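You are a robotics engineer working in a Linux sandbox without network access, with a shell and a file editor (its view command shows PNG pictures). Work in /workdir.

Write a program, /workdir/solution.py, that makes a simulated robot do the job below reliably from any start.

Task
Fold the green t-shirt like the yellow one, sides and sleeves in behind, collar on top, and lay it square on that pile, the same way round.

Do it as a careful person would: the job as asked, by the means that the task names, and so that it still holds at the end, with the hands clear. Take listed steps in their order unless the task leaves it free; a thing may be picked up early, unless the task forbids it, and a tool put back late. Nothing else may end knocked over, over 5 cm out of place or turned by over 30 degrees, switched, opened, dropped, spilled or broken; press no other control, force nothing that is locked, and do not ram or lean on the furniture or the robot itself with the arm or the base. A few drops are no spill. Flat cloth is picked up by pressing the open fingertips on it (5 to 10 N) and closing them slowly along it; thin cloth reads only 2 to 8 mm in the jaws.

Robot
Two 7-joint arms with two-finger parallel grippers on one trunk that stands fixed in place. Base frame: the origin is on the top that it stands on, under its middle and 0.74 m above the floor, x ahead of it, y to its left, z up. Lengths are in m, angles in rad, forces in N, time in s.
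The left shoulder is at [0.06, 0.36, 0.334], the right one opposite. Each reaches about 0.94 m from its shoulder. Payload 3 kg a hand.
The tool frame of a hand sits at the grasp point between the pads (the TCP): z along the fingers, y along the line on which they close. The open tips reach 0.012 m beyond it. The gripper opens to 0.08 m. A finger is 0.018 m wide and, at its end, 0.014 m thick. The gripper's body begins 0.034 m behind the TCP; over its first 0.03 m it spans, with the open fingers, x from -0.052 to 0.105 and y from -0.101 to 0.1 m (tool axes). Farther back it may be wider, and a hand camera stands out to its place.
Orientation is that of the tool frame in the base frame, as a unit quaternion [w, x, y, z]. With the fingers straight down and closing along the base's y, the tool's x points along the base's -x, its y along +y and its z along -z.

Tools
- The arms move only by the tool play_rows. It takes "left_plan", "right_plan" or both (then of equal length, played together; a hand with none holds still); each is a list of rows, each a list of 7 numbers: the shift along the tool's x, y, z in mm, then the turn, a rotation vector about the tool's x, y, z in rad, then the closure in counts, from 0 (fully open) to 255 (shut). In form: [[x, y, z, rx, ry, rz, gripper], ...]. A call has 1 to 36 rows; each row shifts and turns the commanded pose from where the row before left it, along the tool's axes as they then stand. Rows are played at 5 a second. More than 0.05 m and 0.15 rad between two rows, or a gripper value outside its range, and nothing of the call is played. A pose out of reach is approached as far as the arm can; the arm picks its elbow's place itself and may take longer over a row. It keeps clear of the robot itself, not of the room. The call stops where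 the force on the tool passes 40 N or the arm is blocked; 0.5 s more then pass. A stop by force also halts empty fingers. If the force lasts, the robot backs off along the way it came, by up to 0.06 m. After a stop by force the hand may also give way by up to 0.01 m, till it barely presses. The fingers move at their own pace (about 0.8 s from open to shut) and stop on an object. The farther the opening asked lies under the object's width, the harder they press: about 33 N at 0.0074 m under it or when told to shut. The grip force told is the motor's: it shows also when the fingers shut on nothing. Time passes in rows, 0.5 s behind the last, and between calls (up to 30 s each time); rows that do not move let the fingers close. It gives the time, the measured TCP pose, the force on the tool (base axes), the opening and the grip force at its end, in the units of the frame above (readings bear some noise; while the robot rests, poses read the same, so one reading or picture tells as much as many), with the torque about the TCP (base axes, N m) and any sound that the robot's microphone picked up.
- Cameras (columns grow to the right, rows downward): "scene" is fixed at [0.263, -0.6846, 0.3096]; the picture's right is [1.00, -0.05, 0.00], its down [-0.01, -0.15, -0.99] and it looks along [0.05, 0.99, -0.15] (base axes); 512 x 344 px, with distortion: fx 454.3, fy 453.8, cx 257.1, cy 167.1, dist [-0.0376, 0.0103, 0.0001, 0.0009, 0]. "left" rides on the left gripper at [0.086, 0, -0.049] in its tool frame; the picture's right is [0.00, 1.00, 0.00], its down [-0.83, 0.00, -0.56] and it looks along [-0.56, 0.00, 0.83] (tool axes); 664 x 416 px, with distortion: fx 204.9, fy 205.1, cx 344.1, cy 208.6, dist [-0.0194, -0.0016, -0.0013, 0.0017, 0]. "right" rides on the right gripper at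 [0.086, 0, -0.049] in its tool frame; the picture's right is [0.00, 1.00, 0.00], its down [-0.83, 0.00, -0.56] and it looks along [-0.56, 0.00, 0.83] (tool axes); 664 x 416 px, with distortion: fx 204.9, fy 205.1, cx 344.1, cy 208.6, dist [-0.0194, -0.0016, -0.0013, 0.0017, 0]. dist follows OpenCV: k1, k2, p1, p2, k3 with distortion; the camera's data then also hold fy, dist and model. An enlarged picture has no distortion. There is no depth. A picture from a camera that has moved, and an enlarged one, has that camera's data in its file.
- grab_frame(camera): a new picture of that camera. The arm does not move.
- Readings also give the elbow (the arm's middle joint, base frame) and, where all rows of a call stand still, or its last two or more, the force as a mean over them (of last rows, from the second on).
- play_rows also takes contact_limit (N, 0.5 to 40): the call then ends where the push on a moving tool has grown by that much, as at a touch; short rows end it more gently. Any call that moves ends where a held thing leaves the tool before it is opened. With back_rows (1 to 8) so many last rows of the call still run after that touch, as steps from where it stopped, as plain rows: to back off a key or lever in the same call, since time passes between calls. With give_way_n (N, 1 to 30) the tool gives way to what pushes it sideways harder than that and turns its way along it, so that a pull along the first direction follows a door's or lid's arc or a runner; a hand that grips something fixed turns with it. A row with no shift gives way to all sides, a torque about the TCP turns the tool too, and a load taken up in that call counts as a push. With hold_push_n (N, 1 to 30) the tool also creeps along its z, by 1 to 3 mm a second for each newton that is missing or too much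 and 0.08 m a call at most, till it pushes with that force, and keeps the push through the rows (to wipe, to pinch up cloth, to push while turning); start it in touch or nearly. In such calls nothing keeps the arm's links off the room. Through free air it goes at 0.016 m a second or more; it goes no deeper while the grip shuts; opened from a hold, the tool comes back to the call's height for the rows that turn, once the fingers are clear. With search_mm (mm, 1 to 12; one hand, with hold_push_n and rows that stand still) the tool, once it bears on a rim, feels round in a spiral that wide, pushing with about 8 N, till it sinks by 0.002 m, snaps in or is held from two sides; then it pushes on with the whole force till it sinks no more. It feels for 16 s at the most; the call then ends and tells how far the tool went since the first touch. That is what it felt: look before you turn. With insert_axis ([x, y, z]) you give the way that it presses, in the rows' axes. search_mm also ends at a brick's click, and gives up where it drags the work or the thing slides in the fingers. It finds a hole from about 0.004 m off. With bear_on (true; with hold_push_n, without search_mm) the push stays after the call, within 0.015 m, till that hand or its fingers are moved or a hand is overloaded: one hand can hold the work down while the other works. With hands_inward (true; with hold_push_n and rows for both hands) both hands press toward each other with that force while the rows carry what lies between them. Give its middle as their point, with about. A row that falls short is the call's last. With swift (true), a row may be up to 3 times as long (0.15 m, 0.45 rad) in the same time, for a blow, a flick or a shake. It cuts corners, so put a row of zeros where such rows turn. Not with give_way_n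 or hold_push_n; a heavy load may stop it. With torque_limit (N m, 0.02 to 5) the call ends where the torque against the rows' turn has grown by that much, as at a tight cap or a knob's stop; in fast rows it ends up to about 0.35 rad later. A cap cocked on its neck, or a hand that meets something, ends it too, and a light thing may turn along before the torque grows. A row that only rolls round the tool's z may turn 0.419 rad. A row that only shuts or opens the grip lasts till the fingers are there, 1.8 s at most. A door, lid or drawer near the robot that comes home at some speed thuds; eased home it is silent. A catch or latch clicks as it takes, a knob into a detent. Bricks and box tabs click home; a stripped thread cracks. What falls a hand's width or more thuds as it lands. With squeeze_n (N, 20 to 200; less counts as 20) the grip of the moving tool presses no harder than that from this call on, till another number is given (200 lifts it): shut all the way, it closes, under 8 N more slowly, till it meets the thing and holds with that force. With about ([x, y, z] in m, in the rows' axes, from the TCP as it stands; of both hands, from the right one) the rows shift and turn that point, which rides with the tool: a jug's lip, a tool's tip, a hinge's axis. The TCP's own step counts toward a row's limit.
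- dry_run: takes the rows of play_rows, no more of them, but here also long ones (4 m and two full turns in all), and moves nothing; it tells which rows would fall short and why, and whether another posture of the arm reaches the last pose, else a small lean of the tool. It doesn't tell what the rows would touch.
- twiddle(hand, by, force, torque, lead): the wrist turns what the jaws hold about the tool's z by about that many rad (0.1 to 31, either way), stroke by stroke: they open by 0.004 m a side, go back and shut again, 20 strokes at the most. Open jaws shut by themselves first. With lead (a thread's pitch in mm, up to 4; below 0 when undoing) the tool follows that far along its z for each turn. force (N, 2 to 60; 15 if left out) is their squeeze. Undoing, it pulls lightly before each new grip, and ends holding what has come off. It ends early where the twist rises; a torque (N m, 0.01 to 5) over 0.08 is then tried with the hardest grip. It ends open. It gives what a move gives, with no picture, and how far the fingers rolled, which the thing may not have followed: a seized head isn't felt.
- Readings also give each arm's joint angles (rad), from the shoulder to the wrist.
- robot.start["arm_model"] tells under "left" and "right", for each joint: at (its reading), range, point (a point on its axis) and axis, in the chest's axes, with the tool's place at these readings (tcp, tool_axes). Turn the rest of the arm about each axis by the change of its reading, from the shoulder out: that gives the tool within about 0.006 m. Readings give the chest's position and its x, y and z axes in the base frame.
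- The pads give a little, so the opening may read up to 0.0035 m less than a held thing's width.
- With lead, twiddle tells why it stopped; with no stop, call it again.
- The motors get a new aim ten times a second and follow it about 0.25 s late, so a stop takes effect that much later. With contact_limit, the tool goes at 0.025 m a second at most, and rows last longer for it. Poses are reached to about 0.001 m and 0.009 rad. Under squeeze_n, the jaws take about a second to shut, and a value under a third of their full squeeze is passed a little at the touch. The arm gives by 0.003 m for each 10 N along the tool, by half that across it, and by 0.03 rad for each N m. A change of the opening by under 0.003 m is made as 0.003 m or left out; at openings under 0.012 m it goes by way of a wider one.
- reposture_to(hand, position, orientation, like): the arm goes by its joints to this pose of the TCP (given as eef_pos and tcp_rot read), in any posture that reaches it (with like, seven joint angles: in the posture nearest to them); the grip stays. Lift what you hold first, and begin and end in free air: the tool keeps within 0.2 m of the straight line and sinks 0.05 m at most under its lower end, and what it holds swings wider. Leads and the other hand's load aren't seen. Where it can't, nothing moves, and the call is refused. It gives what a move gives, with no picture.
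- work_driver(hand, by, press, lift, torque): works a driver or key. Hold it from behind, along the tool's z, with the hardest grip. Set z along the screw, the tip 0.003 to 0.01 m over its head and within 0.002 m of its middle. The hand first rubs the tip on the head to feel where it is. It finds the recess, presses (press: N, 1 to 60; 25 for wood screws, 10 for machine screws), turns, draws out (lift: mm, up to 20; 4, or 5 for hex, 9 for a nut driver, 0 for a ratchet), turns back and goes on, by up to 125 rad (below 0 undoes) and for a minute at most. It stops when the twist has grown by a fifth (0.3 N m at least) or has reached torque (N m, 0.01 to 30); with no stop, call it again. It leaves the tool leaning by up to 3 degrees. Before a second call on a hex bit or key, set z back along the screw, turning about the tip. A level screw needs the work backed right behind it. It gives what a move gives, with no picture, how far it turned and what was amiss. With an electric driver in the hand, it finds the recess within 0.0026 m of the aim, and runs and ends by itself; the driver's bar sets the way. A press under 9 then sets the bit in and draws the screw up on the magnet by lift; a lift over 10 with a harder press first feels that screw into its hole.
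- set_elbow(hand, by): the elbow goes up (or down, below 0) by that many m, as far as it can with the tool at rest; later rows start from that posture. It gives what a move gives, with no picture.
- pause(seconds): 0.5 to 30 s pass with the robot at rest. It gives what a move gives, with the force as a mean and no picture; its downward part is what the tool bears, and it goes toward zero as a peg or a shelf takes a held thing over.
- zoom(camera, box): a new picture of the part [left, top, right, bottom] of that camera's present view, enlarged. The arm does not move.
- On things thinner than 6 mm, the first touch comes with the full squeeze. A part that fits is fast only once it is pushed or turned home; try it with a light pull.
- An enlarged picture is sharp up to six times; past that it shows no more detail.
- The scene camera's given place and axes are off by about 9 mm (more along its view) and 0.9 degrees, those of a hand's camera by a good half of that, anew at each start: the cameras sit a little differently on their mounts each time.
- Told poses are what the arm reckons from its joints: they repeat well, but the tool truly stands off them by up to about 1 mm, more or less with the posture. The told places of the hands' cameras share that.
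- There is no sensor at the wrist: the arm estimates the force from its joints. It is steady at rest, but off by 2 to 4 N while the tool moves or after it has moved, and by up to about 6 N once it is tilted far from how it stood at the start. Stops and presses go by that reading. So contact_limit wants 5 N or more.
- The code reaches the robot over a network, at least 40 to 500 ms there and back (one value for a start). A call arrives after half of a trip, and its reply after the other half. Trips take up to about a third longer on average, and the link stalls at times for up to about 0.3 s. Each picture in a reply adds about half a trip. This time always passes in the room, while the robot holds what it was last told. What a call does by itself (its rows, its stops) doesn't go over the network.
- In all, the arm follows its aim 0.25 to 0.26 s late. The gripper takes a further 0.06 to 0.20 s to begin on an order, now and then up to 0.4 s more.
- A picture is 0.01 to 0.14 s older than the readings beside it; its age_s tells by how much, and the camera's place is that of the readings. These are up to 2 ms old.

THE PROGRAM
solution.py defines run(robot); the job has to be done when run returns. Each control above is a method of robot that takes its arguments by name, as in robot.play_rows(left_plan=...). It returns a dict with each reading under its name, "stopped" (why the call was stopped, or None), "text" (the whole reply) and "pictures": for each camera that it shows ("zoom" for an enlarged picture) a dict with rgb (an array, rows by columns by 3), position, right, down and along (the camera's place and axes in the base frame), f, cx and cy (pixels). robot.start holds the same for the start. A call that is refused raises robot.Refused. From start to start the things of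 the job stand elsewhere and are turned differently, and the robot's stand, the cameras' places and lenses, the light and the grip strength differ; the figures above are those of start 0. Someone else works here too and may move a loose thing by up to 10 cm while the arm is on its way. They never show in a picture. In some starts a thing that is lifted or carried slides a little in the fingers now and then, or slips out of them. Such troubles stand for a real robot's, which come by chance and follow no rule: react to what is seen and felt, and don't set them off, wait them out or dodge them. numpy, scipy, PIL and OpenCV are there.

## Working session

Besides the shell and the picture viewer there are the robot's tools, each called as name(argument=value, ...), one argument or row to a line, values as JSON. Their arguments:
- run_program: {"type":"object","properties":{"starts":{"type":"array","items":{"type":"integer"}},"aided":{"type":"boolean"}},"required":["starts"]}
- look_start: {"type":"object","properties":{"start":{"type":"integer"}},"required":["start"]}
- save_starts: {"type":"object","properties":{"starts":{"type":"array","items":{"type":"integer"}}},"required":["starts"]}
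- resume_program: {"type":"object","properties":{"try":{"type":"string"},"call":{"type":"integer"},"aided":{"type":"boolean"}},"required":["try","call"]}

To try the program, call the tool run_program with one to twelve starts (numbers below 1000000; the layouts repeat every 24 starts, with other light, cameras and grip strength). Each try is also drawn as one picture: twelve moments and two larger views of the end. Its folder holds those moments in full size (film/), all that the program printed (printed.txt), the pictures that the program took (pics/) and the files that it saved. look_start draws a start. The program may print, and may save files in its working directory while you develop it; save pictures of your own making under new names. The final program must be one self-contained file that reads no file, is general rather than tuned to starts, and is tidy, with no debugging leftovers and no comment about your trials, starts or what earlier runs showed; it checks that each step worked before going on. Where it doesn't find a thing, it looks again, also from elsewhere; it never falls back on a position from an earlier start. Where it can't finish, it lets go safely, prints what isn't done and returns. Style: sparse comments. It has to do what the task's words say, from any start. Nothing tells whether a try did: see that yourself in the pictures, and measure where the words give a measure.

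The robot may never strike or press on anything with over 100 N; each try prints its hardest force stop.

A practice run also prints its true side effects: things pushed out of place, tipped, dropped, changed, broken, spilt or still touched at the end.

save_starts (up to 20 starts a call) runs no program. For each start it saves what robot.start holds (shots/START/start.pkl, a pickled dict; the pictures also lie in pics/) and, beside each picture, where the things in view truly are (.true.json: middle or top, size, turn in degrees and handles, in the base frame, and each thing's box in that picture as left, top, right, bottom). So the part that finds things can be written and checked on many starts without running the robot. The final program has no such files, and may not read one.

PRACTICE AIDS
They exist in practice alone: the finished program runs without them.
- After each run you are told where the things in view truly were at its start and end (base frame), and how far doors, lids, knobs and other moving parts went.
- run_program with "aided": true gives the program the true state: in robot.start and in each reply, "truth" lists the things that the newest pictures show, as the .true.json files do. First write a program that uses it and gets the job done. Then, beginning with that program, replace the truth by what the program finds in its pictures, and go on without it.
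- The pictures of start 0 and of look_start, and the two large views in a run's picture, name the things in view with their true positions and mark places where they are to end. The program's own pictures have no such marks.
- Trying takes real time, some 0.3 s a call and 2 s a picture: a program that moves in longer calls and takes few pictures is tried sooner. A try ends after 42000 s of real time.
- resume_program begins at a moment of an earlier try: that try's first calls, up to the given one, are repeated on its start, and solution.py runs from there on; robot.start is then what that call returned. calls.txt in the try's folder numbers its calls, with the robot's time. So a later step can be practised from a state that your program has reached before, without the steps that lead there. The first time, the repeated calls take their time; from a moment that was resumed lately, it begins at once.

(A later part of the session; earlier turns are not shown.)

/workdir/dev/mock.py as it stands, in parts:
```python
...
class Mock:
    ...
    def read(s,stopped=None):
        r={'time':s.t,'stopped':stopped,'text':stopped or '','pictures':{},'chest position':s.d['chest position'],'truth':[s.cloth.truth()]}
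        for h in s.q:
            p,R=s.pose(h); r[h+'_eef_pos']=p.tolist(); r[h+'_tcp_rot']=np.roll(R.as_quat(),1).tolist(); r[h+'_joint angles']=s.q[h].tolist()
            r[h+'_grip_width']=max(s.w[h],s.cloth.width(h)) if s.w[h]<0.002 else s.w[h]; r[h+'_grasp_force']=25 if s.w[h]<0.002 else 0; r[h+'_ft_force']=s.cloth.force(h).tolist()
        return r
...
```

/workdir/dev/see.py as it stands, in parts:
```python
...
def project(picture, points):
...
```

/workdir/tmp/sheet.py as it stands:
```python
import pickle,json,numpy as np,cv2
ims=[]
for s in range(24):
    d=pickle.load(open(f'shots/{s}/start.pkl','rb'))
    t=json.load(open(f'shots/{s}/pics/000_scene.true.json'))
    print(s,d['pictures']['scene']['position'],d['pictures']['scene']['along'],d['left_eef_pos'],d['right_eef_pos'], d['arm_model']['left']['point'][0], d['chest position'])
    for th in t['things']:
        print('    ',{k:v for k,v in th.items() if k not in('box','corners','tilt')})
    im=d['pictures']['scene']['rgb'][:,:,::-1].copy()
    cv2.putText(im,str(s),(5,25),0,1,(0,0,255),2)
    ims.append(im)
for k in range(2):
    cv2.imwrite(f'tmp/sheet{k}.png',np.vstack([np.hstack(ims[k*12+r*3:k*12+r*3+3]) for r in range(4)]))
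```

```bash
cd /workdir; cat dev/see.py dev/debug.py dev/x.py dev/e5.py dev/mk.sh dev/mock.py
```

```text
# ---------------------------------------------------------------- seeing

CELL = 0.002
MAP_ORIGIN = np.array([0.0, -0.66])
MAP_SHAPE = (340, 700)


def to_table(cells):
    return MAP_ORIGIN + np.asarray(cells) * CELL


def to_cell(xy):
    return (np.asarray(xy) - MAP_ORIGIN) / CELL


def project(picture, points):
    d = points - picture["position"]
    depth = np.maximum(d @ picture["along"], 1e-3)
    x, y = d @ picture["right"] / depth, d @ picture["down"] / depth
    if "dist" in picture:
        k1, k2, p1, p2, k3 = picture["dist"]
        r2 = np.minimum(x * x + y * y, 6.0)
        k = 1 + r2 * (k1 + r2 * (k2 + r2 * k3))
        x, y = (x * k + 2 * p1 * x * y + p2 * (r2 + 2 * x * x),
                y * k + p1 * (r2 + 2 * y * y) + 2 * p2 * x * y)
    return np.stack([picture["f"] * x + picture["cx"],
                     picture.get("fy", picture["f"]) * y + picture["cy"]], -1)


def flatten(picture, height):
    """The picture as a map of the level plane at that height."""
    xy = to_table(np.indices(MAP_SHAPE).transpose(1, 2, 0))
    uv = project(picture, np.dstack([xy, np.full(MAP_SHAPE, height)])).astype(np.float32)
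    return cv2.remap(picture["rgb"], uv[..., 0], uv[..., 1], cv2.INTER_LINEAR)


def channels(rgb):
    return cv2.GaussianBlur(rgb.astype(np.float32), (0, 0), 0.7).transpose(2, 0, 1)


def is_green(rgb):
    r, g, b = channels(rgb)
    return (g > 1.15 * r + 2) & (g > 1.0 * b + 2)


def largest(mask):
    labels, count = ndimage.label(ndimage.binary_closing(mask, iterations=1))
    if not count:
        return mask
    return ndimage.binary_fill_holes(labels == 1 + np.argmax(np.bincount(labels.ravel())[1:]))


def points_of(mask):
    return to_table(np.argwhere(mask))


import os, pickle, time
np.set_printoptions(precision=3, suppress=True, linewidth=200)
try: START = int(os.getcwd().split('start')[-1].split('_')[0])
except ValueError: START = 0
_T0 = time.time(); _N = [0]
def START_MODEL(robot):
    return robot.start.get('arm_model') or pickle.load(open('/workdir/shots/0/start.pkl', 'rb'))['arm_model']
def log(*a):
    print(*a, file=open('log.txt', 'a'), flush=True)
def log_reading(s, ends, n, options):
    r = s.reading
    log(f"  t={r['time']:.1f} real={time.time()-_T0:.0f} n={n} {','.join(options)}", *[f"{h[0]}:{s.place(h)} miss={np.linalg.norm(s.place(h)-ends[h][0]):.3f} w={r[h+'_grip_width']:.4f} F={np.round(r[h+'_ft_force'],1)} q={np.round(s.joints(h),1)}" for h in ends])
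    x = [l for l in r['text'].split('\n') if l and not l.startswith(('left_', 'right_', 'left joints', 'right joints', 'chest', 'time'))]
    if x: log('    !!', x)
def keep(name, reply, cam):
    _N[0] += 1
    tr = [t for t in reply.get('truth') or [] if 'green' in t['name']]
    pickle.dump((reply['pictures'][cam], tr[0] if tr else None), open(f'p{_N[0]:02d}_{name}.pkl', 'wb'))
    log('pic', _N[0], name, tr and {k: tr[0].get(k) for k in ('own_corners', 'neck', 'lies_open')})
    return tr[0] if tr else None

FAST = 0.4
def park(hand):
    return np.array([0.44, SIDE[hand] * 0.50, 0.33]), down(-SIDE[hand] * 0.4, 0.3)
def yaw_for(h, closing): return SIDE[h] * ((SIDE[h] * (closing - np.pi / 2) + 2.3) % np.pi - 2.3)
class X:
    def __init__(s, robot): s.robot = robot; s.H = Hands(robot)
    def go(s, plan, **kw):
        s.H.best([(0, plan)]); return s.H.play(plan, **kw)
    def peek(s, name='scene'): return keep(name, s.robot.grab_frame(camera='scene'), 'scene')
    def look(s, hand='left', first=(), xy=(0.32, 0.0), height=0.55, box=(190, 112, 498, 305)):
        s.go(list(first) + [{hand: overhead(xy, height), OTHER[hand]: park(OTHER[hand]), 'pace': FAST}])
        r = s.robot.zoom(camera=hand, box=list(box)); s.truth = keep('top', r, 'zoom')
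        s.map = flatten(r['pictures']['zoom'], 0.005); s.mask = largest(is_green(s.map)); s.P = points_of(s.mask)
    def pinch(s, T, opening=0.04, z=0.02, force=8, first=(), also={}):
        H = s.H
        s.go(list(first) + [{**{h: (at(xy, z + 0.06), r, opening) for h, (xy, r) in T.items()}, **also, 'pace': FAST}, {h: (at(xy, z),) for h, (xy, r) in T.items()}])
        H.play([{**{h: () for h in T}, 'rows': 4}], hold_push_n=force)
        H.play([{**{h: (None, None, 0.0) for h in T}, 'rows': int(round(opening / 0.007))}, {'rows': 1}], hold_push_n=force)
        return all(H.holds(h) for h in T)
    def spread(s, hands, opening=0.04, force=5):
        s.H.play([{**{h: () for h in hands}, 'rows': 3}, {**{h: (None, None, opening) for h in hands}, 'rows': 6}], hold_push_n=force)
        return [{h: (s.H.place(h) + [0, 0, 0.07],) for h in hands}]

def run(robot):
    x = X(robot); H = x.H
    K = np.array([[0.417, -0.206], [0.479, 0.071]])
    e = unit(K[1] - K[0]); n = np.array([-e[1], e[0]])
    T = {'right': K[0] + 0.02 * e + 0.035 * n, 'left': K[1] - 0.02 * e + 0.035 * n}
    x.pinch({h: (T[h], down(yaw_for(h, heading(n)))) for h in HANDS})
    half = np.linalg.norm(T['left'] - T['right']) / 2 + 0.004
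    def both(xx, z, pitch, **kw): return {**{h: (np.array([xx, SIDE[h] * half, z]), pitched(down(-SIDE[h] * np.pi / 2), pitch)) for h in HANDS}, **kw}
    x.go([both(0.40, 0.15, 0), both(0.3, 0.43, 0.4, pace=0.3), {'rows': 3}]); x.peek()
    x.go([both(0.15, 0.39, 0.75), {'rows': 2}, both(0.15, 0.35, 0.75), both(0.46, 0.05, 0), both(0.485, 0.019, 0)]); x.peek()
    x.look(first=x.spread(HANDS))
#!/bin/bash
cd /workdir/dev; cat base.py hands.py see.py debug.py "$@" > /workdir/solution.py
import sys,os,pickle,importlib.util,time
import numpy as np,cv2
from scipy.spatial.transform import Rotation as Rot
class Static:
    def __init__(s,seed):
        s.poly=np.array([[0.19,0.2],[0.49,0.2],[0.49,-0.08],[0.55,-0.07],[0.58,-0.17],[0.49,-0.21],[0.19,-0.21],[0.10,-0.17],[0.13,-0.07],[0.19,-0.08]])
    def advance(s,dt,tools): pass
    def width(s,h): return 0.004
    def floor(s,p,R,w): return 0.004
    def force(s,h): return np.zeros(3)
    def draw(s,im,proj): cv2.fillPoly(im,[proj(np.c_[s.poly,np.full(len(s.poly),0.004)]).astype(np.int32)],(45,125,65))
    def truth(s): return {'name':'green t-shirt','own_corners':[[*s.poly[i],0] for i in(0,1,4,7)],'neck':[0.34,-0.22,0],'lies_open':1}
class Refused(Exception): pass
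class Mock:
    Refused=Refused
    def __init__(s,S,start,cloth):
        s.S=S; d=pickle.load(open(f'/workdir/shots/{start%24}/start.pkl','rb')); s.d=d; s.cloth=cloth
        s.M={h:S.ArmModel(d['arm_model'][h],np.array(d['chest position'])) for h in S.HANDS}
        s.q={h:np.array(d[h+'_joint angles']) for h in S.HANDS}; s.w={h:0.08 for h in S.HANDS}; s.t=0; s.np=0
        s.dy=0.1 if start%24==7 else 0
        s.start=dict(s.read(),arm_model=d['arm_model']); s.start['pictures']={c:s.render(c) for c in('scene','left','right')}
    def pose(s,h):
        p,R,_,_=s.M[h].forward(s.q[h][None]); return p[0],Rot.from_matrix(R[0])
    def read(s,stopped=None):
        r={'time':s.t,'stopped':stopped,'text':stopped or '','pictures':{},'chest position':s.d['chest position'],'truth':[s.cloth.truth()]}
        for h in s.q:
            p,R=s.pose(h); r[h+'_eef_pos']=p.tolist(); r[h+'_tcp_rot']=np.roll(R.as_quat(),1).tolist(); r[h+'_joint angles']=s.q[h].tolist()
            r[h+'_grip_width']=max(s.w[h],s.cloth.width(h)) if s.w[h]<0.002 else s.w[h]; r[h+'_grasp_force']=25 if s.w[h]<0.002 else 0; r[h+'_ft_force']=s.cloth.force(h).tolist()
        return r
    def tick(s,dt):
        s.t+=dt; s.cloth.advance(dt,{h:(*s.pose(h),s.w[h]) for h in s.q})
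    def goto(s,h,p,R): s.q[h]=s.M[h].follow(s.q[h],p[None,None],R.as_matrix()[None,None])[0,-1]
    def play_rows(s,left_plan=None,right_plan=None,swift=False,hold_push_n=None,contact_limit=None,**kw):
        plans={h:np.array(p) for h,p in(('left',left_plan),('right',right_plan)) if p is not None}
        n={len(p) for p in plans.values()}; assert len(n)==1; n=n.pop(); assert 1<=n<=36
        assert not(swift and hold_push_n)
        k=3 if swift else 1
        for p in plans.values():
            assert np.linalg.norm(p[:,:3],axis=1).max()<=50*k+1e-6 and np.linalg.norm(p[:,3:6],axis=1).max()<=0.15*k+1e-6 and p[:,6].min()>=0 and p[:,6].max()<=255
        cur={h:s.pose(h) for h in plans}; stopped=None
        if hold_push_n:
            for h in plans:
                p,R=cur[h]; z=R.apply([0,0,1]); drop=min(0.08,(p[2]-0.012-s.cloth.floor(p,R,s.w[h]))/-z[2]); cur[h]=(p+z*drop,R); s.goto(h,*cur[h])
            s.tick(1.0)
        f0={h:s.cloth.force(h) for h in plans}
        for i in range(n):
            sub=max(2,int(max(np.linalg.norm(p[i,:3]) for p in plans.values())/2.5)) if contact_limit else 2
            for j in range(1,sub+1):
                for h,p in plans.items():
                    s.goto(h,cur[h][0]+cur[h][1].apply(p[i,:3])/1000*j/sub,cur[h][1]*Rot.from_rotvec(p[i,3:6]*j/sub))
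                    s.w[h]+=np.clip(0.08*(1-p[i,6]/255)-s.w[h],-0.01,0.01)
                s.tick(0.1)
                if contact_limit and any(np.linalg.norm(s.cloth.force(h)-f0[h])>contact_limit for h in plans): stopped='touch'; break
            if stopped: break
            for h,p in plans.items(): cur[h]=(cur[h][0]+cur[h][1].apply(p[i,:3])/1000,cur[h][1]*Rot.from_rotvec(p[i,3:6]))
        for j in range(8):
            for h,p in plans.items(): s.w[h]+=np.clip(0.08*(1-p[i,6]/255)-s.w[h],-0.01,0.01)
            s.tick(0.1)
        return s.read(stopped)
    def pause(s,seconds): s.tick(seconds); return s.read()
    def reposture_to(s,hand,position,orientation,like=None):
        if like is not None: s.q[hand]=np.array(like,float)
        for k in range(10): s.goto(hand,np.array(position),Rot.from_quat(np.roll(orientation,-1)))
        s.tick(3); return s.read()
    def render(s,c,box=None):
        pic={k:v for k,v in s.d['pictures'][c].items() if k not in('dist','fy','rgb')}; H,W=s.d['pictures'][c]['rgb'].shape[:2]
        if c!='scene':
            p,R=s.pose(c); pic.update(position=p+R.apply([0.086,0,-0.049]),right=R.apply([0,1,0]),down=R.apply([-0.8287,0,-0.5597]),along=R.apply([-0.5597,0,0.8287]))
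        if box is not None:
            k=min(W/(box[2]-box[0]),H/(box[3]-box[1])); cx,cy=(box[0]+box[2])/2,(box[1]+box[3])/2
            pic.update(f=pic['f']*k,cx=W/2+(pic['cx']-cx)*k,cy=H/2+(pic['cy']-cy)*k)
        im=np.full((H,W,3),(190,180,175),np.uint8); proj=lambda P:s.S.project(pic,np.asarray(P,float))
        def rect(x0,x1,y0,y1,z,col):
            v,u=np.indices((H,W)); d=((u-pic['cx'])/pic['f'])[...,None]*pic['right']+((v-pic['cy'])/pic['f'])[...,None]*pic['down']+pic['along']
            t=(z-pic['position'][2])/np.minimum(d[...,2],-1e-6); P=pic['position']+d*t[...,None]
            im[(P[...,0]>x0)&(P[...,0]<x1)&(P[...,1]>y0+s.dy)&(P[...,1]<y1+s.dy)]=col
        rect(-0.2,0.52,-0.63,0.71,0,(112,88,150)); rect(0.205,0.434,0.348,0.537,0.02,(170,160,150)); rect(0.217,0.434,0.34,0.529,0.042,(205,150,50))
        rect(0.205,0.22,0.38,0.39,0.042,(170,120,40)); rect(0.205,0.22,0.48,0.49,0.042,(170,120,40)); rect(0.25,0.27,0.39,0.48,0.042,(170,120,40))
        s.cloth.draw(im,proj,pic) if hasattr(s.cloth,'x') else s.cloth.draw(im,proj)
        pic['rgb']=im; return pic
    def grab_frame(s,camera,box=None):
        s.tick(0.4); r=s.read(); p=s.render(camera,box); r['pictures']={camera if box is None else 'zoom':p}
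        s.np+=1; os.makedirs('pics',exist_ok=True); cv2.imwrite(f'pics/{s.np:03d}_{camera}.png',p['rgb'][:,:,::-1]); return r
    def zoom(s,camera,box): return s.grab_frame(camera,box)
if __name__=='__main__':
    import shutil
    for start in map(int,sys.argv[2:]):
        d=f'/workdir/runs/m_start{start}'; shutil.rmtree(d,ignore_errors=True); os.makedirs(d); os.chdir(d)
        sp=importlib.util.spec_from_file_location('sol','/workdir/solution.py'); S=importlib.util.module_from_spec(sp); sp.loader.exec_module(S)
        if sys.argv[1]=='static': cloth=Static(start)
        else:
            sys.path.insert(0,'/workdir/dev'); import cloth as C; cloth=C.Cloth(start,sys.argv[1])
        m=Mock(S,start,cloth); t=time.time(); S.run(m); print('start',start,'sim %.0f real %.0f'%(m.t,time.time()-t),cloth.report() if hasattr(cloth,'report') else '')
```

```bash
cd /workdir; cat dev/e3.py dev/tops.py dev/sheet.py; cat runs/011_start3/calls.txt; cat runs/011_start3/printed.txt | tail -30
```

```text
FAST = 0.4
def park(hand):
    return np.array([0.44, SIDE[hand] * 0.50, 0.33]), down(-SIDE[hand] * 0.4, 0.3)

class Job:
    def __init__(self, robot):
        self.robot = robot; self.hands = Hands(robot)

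    def peek(self, name):
        keep(name, self.robot.grab_frame(camera='scene'), 'scene')

    def look(self, hand, stay=False, first=(), y=None):
        H = self.hands
        step = {hand: overhead([0.32, SIDE[hand] * 0.03 if y is None else y], 0.62), 'pace': FAST}
        if not stay: step[OTHER[hand]] = park(OTHER[hand])
        plan = list(first) + [step]
        H.best([(0, plan)])
        H.play(plan)
        r = self.robot.zoom(camera=hand, box=[160, 93, 528, 324])
        self.truth = keep('top', r, 'zoom')
        self.map = flatten(r['pictures']['zoom'], 0.005)
        self.mask = largest(is_green(self.map)); self.P = points_of(self.mask)

    def tip_grip(self, tip, back=0.04):
        near = self.P[np.linalg.norm(self.P - tip, axis=1) < 0.06].mean(0)
        u = unit(near - tip)
        return tip + back * u, heading(u)

    def grips(self, hand, xy, closing, slack=(0, 0.5, -0.5, 1.0, -1.0)):
        out = []
        for dev in slack:
            yaw = SIDE[hand] * ((SIDE[hand] * (closing + dev - np.pi / 2) + 2.3) % np.pi - 2.3)
            for lean in (0, 0.3, 0.55):
                out.append((abs(dev) + lean, down(yaw, lean)))
        return out

    def pinch(self, targets, opening=0.05, height=0.03, also=None, first=()):
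        H = self.hands
        def plan(rots):
            return list(first) + [{**{h: (at(targets[h][0], height + 0.07), r, opening) for h, r in rots.items()}, **(also or {}), 'pace': FAST},
                    {h: (at(targets[h][0], 0.016) - r.apply([0, 0, height - 0.016]),) for h, r in rots.items()}]
        cand = {h: self.grips(h, *targets[h]) for h in targets}
        hs = list(targets)
        if len(hs) == 1:
            options = [(c, plan({hs[0]: r})) for c, r in cand[hs[0]]]
        else:
            H.margins([plan({'left': a[1], 'right': b[1]}) for a, b in zip(cand['left'], cand['right'])])
            top = {}
            for h in hs:
                m = np.min([v for k, v in H.least.items() if k.startswith(h)], 0)
                order = np.argsort([c for c, _ in cand[h]] + 100 * np.maximum(0, 0.02 - m))
                top[h] = [cand[h][i] for i in order[:6]]
            options = [(a[0] + b[0], plan({'left': a[1], 'right': b[1]})) for a in top['left'] for b in top['right']]
        p = H.best(options)
        if p is None: return None
        H.play(p)
        H.play([{**{h: (None, None, 0.0) for h in hs}, 'rows': 5}, {'rows': 1}], hold_push_n=8)
        return all(H.holds(h) for h in hs)

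    def hang_and_lay(self, hand, length):
        H = self.hands; s = SIDE[hand]
        p = H.place(hand); R = down(-s * 0.5, 0.2)
        y0 = -s * (length - 0.27)
        top = length + 0.06
        plan = [{hand: (p + [0, 0, 0.1],), OTHER[hand]: park(OTHER[hand])}, {hand: (at([0.37, y0], top), R), 'pace': 0.3}, {'rows': 2},
                {hand: (at([0.37, y0], top - 0.08),)}, {hand: (at([0.37, y0 + s * (length + 0.0)], 0.06),), 'pace': 0.28}]
        H.best([(0, plan)]); H.play(plan)

    def let_go(self, hands):
        H = self.hands
        return [{**{h: (None, None, 0.05) for h in hands}, 'rows': 3}, {h: (H.place(h) + [0.06 * (H.place(h)[0] < 0.3), 0, 0.08],) for h in hands}]

    def pair_step(self, R0, x, z, half, pitch, y=0.0, **kw):
        return {**{h: (np.array([x, y + SIDE[h] * half, z]), pitched(R0[h], pitch)) for h in HANDS}, **kw}

    def level(self):
        H = self.hands
        d = (H.place('left') - H.place('right'))[:2]
        turn = np.pi / 2 - heading(d)
        R0 = {h: down(heading(H.rot(h).apply([0, 1, 0])) - np.pi / 2 + turn) for h in HANDS}
        return R0, np.linalg.norm(d) / 2, {h: (H.place(h) + [0, 0, 0.06],) for h in HANDS}

    def pair(self, a, b, **kw):
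        l, r = sorted([a, b], key=lambda g: -g[0][1])
        ok = self.pinch({'left': l, 'right': r}, **kw)
        if ok is None: ok = self.pinch({'left': r, 'right': l}, **kw)
        return ok

    def hang_stretch_lay(self, length):
        H = self.hands
        R0, half, up = self.level()
        plan = [up, self.pair_step(R0, 0.55, length + 0.02, half, 0, pace=0.3), {'rows': 2}]
        H.best([(0, plan)]); H.play(plan)
        self.peek('hang')
        H.play([self.pair_step(R0, 0.55, length + 0.02, min(half + 0.07, 0.24), 0)], contact_limit=5)
        self.peek('taut')
        half = (H.place('left') - H.place('right'))[1] / 2 - 0.008
        log('half', half)
        plan = [self.pair_step(R0, 0.55, length - 0.04, half, 0), self.pair_step(R0, 0.2 + max(0, half - 0.15) * 0.6, 0.055, half, 0.6)]
        H.best([(0, plan)]); H.play(plan)

def run(robot):
    J = Job(robot); H = J.hands
    J.look('left')
    c = J.P.mean(0)
    hand = 'right'
    if START % 3 == 0:
        tip = np.array(J.truth['own_corners'][3][:2]); g = J.tip_grip(tip, 0.03); g = (g[0], g[1] + np.pi / 2)
    elif START % 3 == 1:
        tip = J.P[np.argmax(J.P[:, 0])]; g = J.tip_grip(tip, 0.04)
    else:
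        tip = J.P[np.argmax(np.linalg.norm(J.P - c, axis=1))]; g = J.tip_grip(tip, 0.04)
    if not J.pinch({hand: g}, 0.06, 0.045, {'left': park('left')}):
        log('first grip failed')
        J.pinch({hand: (0.5 * (c + g[0]), g[1])}, 0.06, 0.05, first=J.let_go([hand]))
    length = 0.42
    for k in range(3):
        J.hang_and_lay(hand, length)
        other = OTHER[hand]
        J.look(other, stay=True)
        held = H.place(hand)[:2]
        d = np.linalg.norm(J.P - held, axis=1); tip = J.P[np.argmax(d)]
        log('length', d.max())
        g = J.tip_grip(tip)
        done = k >= 1 or d.max() > 0.44
        if done:
            ok = J.pinch({other: g})
        else:
            ok = J.pinch({other: g}, first=J.let_go([hand]), also={hand: park(hand)})
        if not ok:
            log('tip grip failed')
            if not J.pinch({other: J.tip_grip(tip, 0.06)}, 0.06, first=J.let_go([other])): return
        if done: break
        hand = other; length = 0.46
    R0, half, up = J.level()
    plan = [up, J.pair_step(R0, 0.30, 0.34, half, 0.5), {'rows': 2}]
    H.best([(0, plan)]); H.play(plan); J.peek('diag')
    plan = [J.pair_step(R0, 0.28, 0.27, half, 0.55), J.pair_step(R0, 0.48, 0.04, half, 0.0)]
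    H.best([(0, plan)]); H.play(plan)
    A, B = H.place('left')[:2], H.place('right')[:2]
    J.look('left', first=J.let_go(HANDS))
    C = J.P[np.argmin(J.P[:, 0])]
    ends = [J.P[np.argmax(J.P @ [0.3, 1])], J.P[np.argmax(J.P @ [0.3, -1])]]
    ends.sort(key=lambda e: np.linalg.norm(e - C))
    E = ends[0] if np.linalg.norm(ends[0] - C) > 0.3 else ends[1]
    log('C', C, 'E', E, np.linalg.norm(E - C))
    if not J.pair(J.tip_grip(C), J.tip_grip(E)):
        log('pair failed')
    else:
        J.hang_stretch_lay(0.42)
    for k in range(1):
        J.look('left', first=J.let_go(HANDS))
        K = np.array(J.truth['own_corners'])
        sd = ndimage.distance_transform_edt(J.mask) * CELL
        best = None
        for i, j in ((0, 1), (1, 2), (3, 0), (2, 3)):
            a, b = K[i], K[j]
            cost = sum(sd[tuple(np.clip(to_cell(p[:2]).astype(int), 0, [339, 699]))] * 30 + 50 * max(0, p[0] - 0.53) for p in (a, b)) + abs(unit(a - b)[0]) + (1.0 if i == 2 else 0) + 20 * max(0, 0.28 - np.linalg.norm(a - b))
            if best is None or cost < best[0]: best = (cost, a[:2], b[:2], (i, j))
        log('pair', best)
        if J.pair(J.tip_grip(best[1], 0.035), J.tip_grip(best[2], 0.035), opening=0.04):
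            J.hang_stretch_lay(0.42)
        else: log('pair failed')
    J.look('left', first=J.let_go(HANDS))
import sys,glob,pickle
exec(open('/workdir/dev/base.py').read()); exec(open('/workdir/dev/see.py').read())
# usage: tops.py RUN starts [slice] [scale]
run=sys.argv[1]; starts=sys.argv[2].split(','); sl=sys.argv[3] if len(sys.argv)>3 else ':'; k=float(sys.argv[4]) if len(sys.argv)>4 else 0.75
rows=[]
for s in starts:
    d=sorted(glob.glob(f'/workdir/runs/{run}_start{s}'))[0]; row=[]
    for f in eval("sorted(glob.glob(d+'/p*_top*.pkl'))["+sl+"]"):
        p,t=pickle.load(open(f,'rb')); im=flatten(p,0.005)[:,:,::-1].copy()
        if t:
            for c,col in zip(t['own_corners']+[t['neck']],[(0,0,255),(0,140,255),(255,255,0),(255,100,0),(255,255,255)]):
                cv2.circle(im,tuple(to_cell(c[:2])[::-1].astype(int)),3,col,-1)
        im=im[20:310,165:505]; im=cv2.resize(im,None,fx=k,fy=k,interpolation=cv2.INTER_AREA if k<1 else cv2.INTER_CUBIC)
        cv2.putText(im,s+':'+f.split('/')[-1][1:3],(3,14),0,0.45,(255,255,255),1); row.append(im)
    rows.append(row)
if len(sys.argv)>5:
    c=int(sys.argv[5]); a=sum(rows,[]); rows=[a[i:i+c] for i in range(0,len(a),c)]
n=max(map(len,rows)); z=np.zeros_like(next(r for r in rows if r)[0])
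cv2.imwrite('/workdir/tmp/a.png',np.vstack([np.hstack(r+[z]*(n-len(r))) for r in rows]))
import sys,glob,cv2,numpy as np
run=sorted(glob.glob(f'/workdir/runs/{sys.argv[1]}*'))[0]
fs=[f for f in sorted(glob.glob(run+'/pics/*.png')) if '/000_' not in f]
if len(sys.argv)>2: fs=eval('fs['+sys.argv[2]+']')
cols=int(sys.argv[3]) if len(sys.argv)>3 else 2
W=1328//cols if cols<3 else 1590//cols;H=W*416//664
ims=[]
for f in fs:
    im=cv2.imread(f); k=min(W/im.shape[1],H/im.shape[0]); im=cv2.resize(im,None,fx=k,fy=k,interpolation=cv2.INTER_AREA)
    c=np.zeros((H,W,3),np.uint8); c[:im.shape[0],:im.shape[1]]=im[:H,:W]
    cv2.putText(c,f.split('/')[-1][:-4],(4,16),0,0.5,(0,0,255),1); ims.append(c)
while len(ims)%cols: ims.append(np.zeros((H,W,3),np.uint8))
cv2.imwrite('/workdir/tmp/a.png',np.vstack([np.hstack(ims[i:i+cols]) for i in range(0,len(ims),cols)]))
1 1.6 s play_rows
2 1.7 s zoom
3 5.0 s play_rows
4 8.6 s play_rows
5 14.2 s play_rows
6 16.2 s play_rows
7 16.3 s zoom
8 20.2 s play_rows
9 28.4 s play_rows
10 35.1 s play_rows
11 37.2 s play_rows
12 37.3 s zoom
13 39.5 s play_rows
14 47.1 s play_rows
15 50.0 s play_rows
16 50.1 s grab_frame
17 52.7 s play_rows
18 56.1 s play_rows
19 56.2 s zoom
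20 58.9 s play_rows
21 66.5 s play_rows
22 69.8 s play_rows
23 69.8 s grab_frame
24 71.3 s play_rows
25 71.4 s grab_frame
26 74.8 s play_rows
27 79.1 s play_rows
28 79.2 s zoom
29 82.3 s play_rows
30 83.7 s play_rows
31 90.7 s play_rows
32 93.7 s play_rows
33 93.8 s grab_frame
34 98.0 s play_rows
35 98.1 s grab_frame
36 105.5 s play_rows
37 107.9 s play_rows
38 108.0 s zoom
```

View /workdir/start0/pics/000_scene.png

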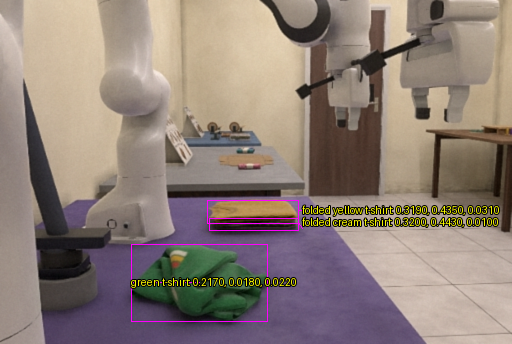

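```bash
cd /workdir; ls runs/011_start3 runs/011_start3/pics runs/011_start3/film; cat runs/011_start3/log.txt; cat shots/0/pics/*left*.true.json 2>/dev/null | head -80; ls shots/0 shots/0/*
```

```text
runs/011_start3:
calls.txt
film
film.png
log.txt
p01_scene.pkl
p02_scene.pkl
p03_top.pkl
pics
printed.txt
solution.py

runs/011_start3/film:
00_79s.png
01_79s.png
02_91s.png
03_91s.png
04_94s.png
05_94s.png
06_98s.png
07_98s.png
08_106s.png
09_106s.png
10_108s.png
11_108s.png

runs/011_start3/pics:
040_zoom.json
040_zoom.png
046_scene.json
046_scene.png
048_scene.json
048_scene.png
052_zoom.json
052_zoom.png
plan 1 cost 0.00 margin 0.019 right joints
  t=82.3 real=45 n=10 swift l:[0.438 0.059 0.02 ] miss=0.003 w=0.0396 F=[-0.5 -0.6 -0.4] q=[ 0.4  0.5  0.2  2.4 -0.3  0.3 -0.9] r:[ 0.387 -0.178  0.02 ] miss=0.001 w=0.0381 F=[ 2.4 -1.4  0.5] q=[ 0.1  0.4  0.2  2.7 -0.8  0.1 -0.3]
  t=83.7 real=99 n=4 hold_push_n l:[0.438 0.059 0.015] miss=0.005 w=0.0396 F=[-2.7  1.5  8.5] q=[ 0.4  0.5  0.2  2.4 -0.3  0.3 -0.9] r:[ 0.387 -0.178  0.015] miss=0.005 w=0.0381 F=[-1.5 -4.4 13.4] q=[ 0.1  0.4  0.2  2.7 -0.8  0.1 -0.2]
  t=90.7 real=437 n=7 hold_push_n l:[0.439 0.058 0.015] miss=0.001 w=0.0056 F=[-0.9  0.4  7.8] q=[ 0.4  0.5  0.2  2.4 -0.3  0.3 -0.9] r:[ 0.387 -0.178  0.015] miss=0.000 w=0.0059 F=[ 3.5 -3.3  8.2] q=[ 0.1  0.4  0.2  2.7 -0.8  0.1 -0.2]
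plan 1 cost 0.00 margin 0.028 right joints
  t=93.7 real=514 n=12 swift l:[0.3   0.125 0.426] miss=0.004 w=0.0033 F=[ 1.2  0.7 -1.8] q=[ 0.3 -0.5  0.2  2.3  0.3  1.7 -1.1] r:[ 0.3   -0.126  0.428] miss=0.002 w=0.0056 F=[ 1.3 -4.3  0. ] q=[-0.  -0.6  0.5  2.3  0.4  1.8 -1.2]
pic 1 scene {'own_corners': [[0.309, -0.144, 0.397], [0.308, 0.14, 0.393], [0.302, 0.168, 0.108], [0.31, -0.158, 0.116]], 'neck': [0.3, 0.002, 0.036], 'lies_open': 0.15}
plan 1 cost 0.00 margin 0.011 right wall
  t=98.0 real=619 n=18  l:[0.483 0.124 0.019] miss=0.002 w=0.0033 F=[-1.3 -0.9  0.5] q=[ 0.3  0.5  0.1  2.4 -0.2  0.3 -0.9] r:[ 0.485 -0.127  0.019] miss=0.001 w=0.0052 F=[ 1.9 -1.1  0.1] q=[ 0.   0.5  0.4  2.4 -0.6  0.3 -0.6]
pic 2 scene {'own_corners': [[0.503, -0.149, 0.002], [0.508, 0.137, 0.001], [0.216, 0.153, 0.001], [0.223, -0.164, 0.001]], 'neck': [0.115, 0.001, 0.002], 'lies_open': 0.84}
  t=105.5 real=759 n=9 hold_push_n l:[0.484 0.123 0.015] miss=0.004 w=0.0396 F=[ 0.4 -0.7  3.8] q=[ 0.3  0.5  0.1  2.4 -0.2  0.3 -0.9] r:[ 0.485 -0.127  0.015] miss=0.004 w=0.0400 F=[ 4.  -0.6  4.8] q=[ 0.   0.5  0.4  2.4 -0.6  0.3 -0.6]
plan 1 cost 0.00 margin 0.042 right joints
  t=107.9 real=775 n=9 swift l:[0.365 0.001 0.46 ] miss=0.002 w=0.0396 F=[ 1.6  0.9 -1.8] q=[ 0.4 -0.   0.3  1.7  0.4  1.9  0.7] r:[ 0.437 -0.499  0.329] miss=0.003 w=0.0403 F=[ 0.8 -2.4  1.6] q=[-0.6 -0.3  0.3  2.4 -0.1  1.3 -0.7]
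pic 3 top {'own_corners': [[0.501, -0.149, 0.002], [0.523, 0.137, 0.001], [0.217, 0.153, 0.001], [0.223, -0.164, 0.001]], 'neck': [0.115, 0.001, 0.002], 'lies_open': 0.86}
{"time_s": 0.0, "things": [{"name": "green t-shirt", "centre": [0.217, 0.018, 0.022], "corners": [[0.109, -0.01, 0.011], [0.269, -0.1, 0.005], [0.328, 0.033, 0.015], [0.216, 0.113, 0.017]], "top_z": 0.065, "own_corners": [[0.268, 0.04, 0.003], [0.212, 0.013, 0.002], [0.185, 0.081, 0.001], [0.258, -0.098, 0.002]], "lies_open": 0.22, "neck": [0.17, -0.016, 0.002], "box": [96, -42, 158, -18]}, {"name": "folded yellow t-shirt", "centre": [0.319, 0.435, 0.031], "size": [0.189, 0.229, 0.021], "yaw": 91.0, "tilt": 0, "foot_top_z": [0.021, 0.042], "box": [433, -49, 641, 90]}, {"name": "folded cream t-shirt", "centre": [0.32, 0.443, 0.01], "size": [0.189, 0.229, 0.021], "yaw": 89.0, "tilt": 0, "foot_top_z": [-0.002, 0.022], "box": [428, -49, 556, 91]}]}shots/0/start.pkl

shots/0:
pics
start.pkl

shots/0/pics:
000_left.json
000_left.png
000_left.true.json
000_right.json
000_right.png
000_right.true.json
000_scene.json
000_scene.png
000_scene.true.json
```

```bash
cd /workdir; python3 dev/sheet.py 011 : 2
```

```text
(no output)
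```

View /workdir/tmp/a.png

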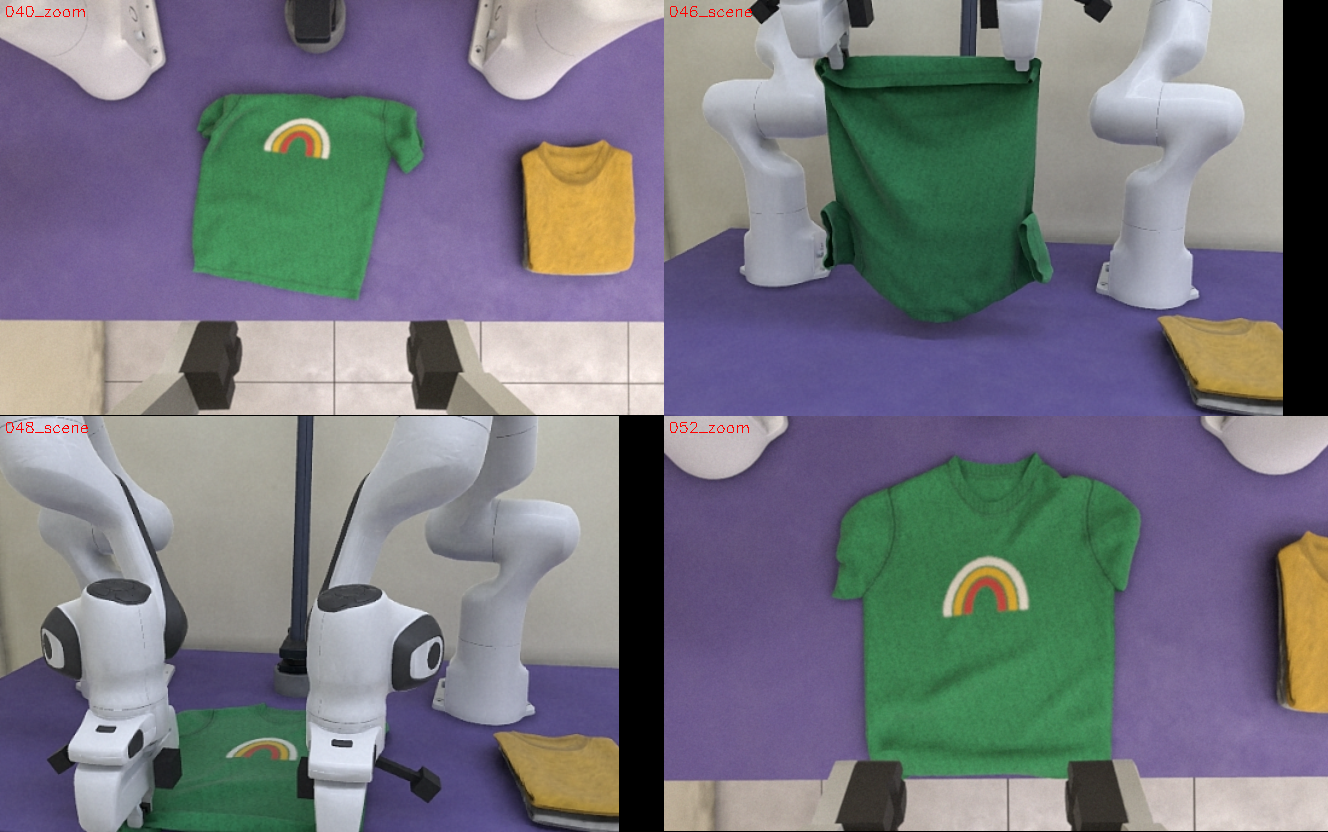

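```bash
cd /workdir; cat > dev/grid.py <<'EOF'
import sys,glob,pickle
exec(open('/workdir/dev/base.py').read()); exec(open('/workdir/dev/see.py').read())
# usage: grid.py pkl x0 x1 y0 y1 height [px per m]
p,t=pickle.load(open(sys.argv[1],'rb')); x0,x1,y0,y1,h=map(float,sys.argv[2:7]); k=float(sys.argv[7]) if len(sys.argv)>7 else 1800
X,Y=np.meshgrid(np.arange(x0,x1,1/k),np.arange(y0,y1,1/k),indexing='ij')
uv=project(p,np.dstack([X,Y,np.full(X.shape,h)])).astype(np.float32)
im=cv2.remap(p['rgb'],uv[...,0],uv[...,1],cv2.INTER_CUBIC)[:,:,::-1].copy()
for x in np.arange(np.ceil(x0/0.05)*0.05,x1,0.05):
    cv2.putText(im,'%.2f'%x,(0,int((x-x0)*k)+4),0,0.4,(255,255,255),1)
    for y in np.arange(np.ceil(y0/0.05)*0.05,y1,0.05):
        cv2.drawMarker(im,(int((y-y0)*k),int((x-x0)*k)),(255,255,255),0,5,1)
for y in np.arange(np.ceil(y0/0.05)*0.05,y1,0.05): cv2.putText(im,'%.2f'%y,(int((y-y0)*k)-14,10),0,0.4,(255,255,255),1)
if t:
    for c in t['own_corners']+[t['neck']]: cv2.circle(im,(int((c[1]-y0)*k),int((c[0]-x0)*k)),4,(0,0,255),-1)
cv2.imwrite('/workdir/tmp/a.png',im)
EOF
python3 dev/grid.py runs/011_start3/p03_top.pkl 0.06 0.56 -0.25 0.45 0.004
```

```text
(no output)
```

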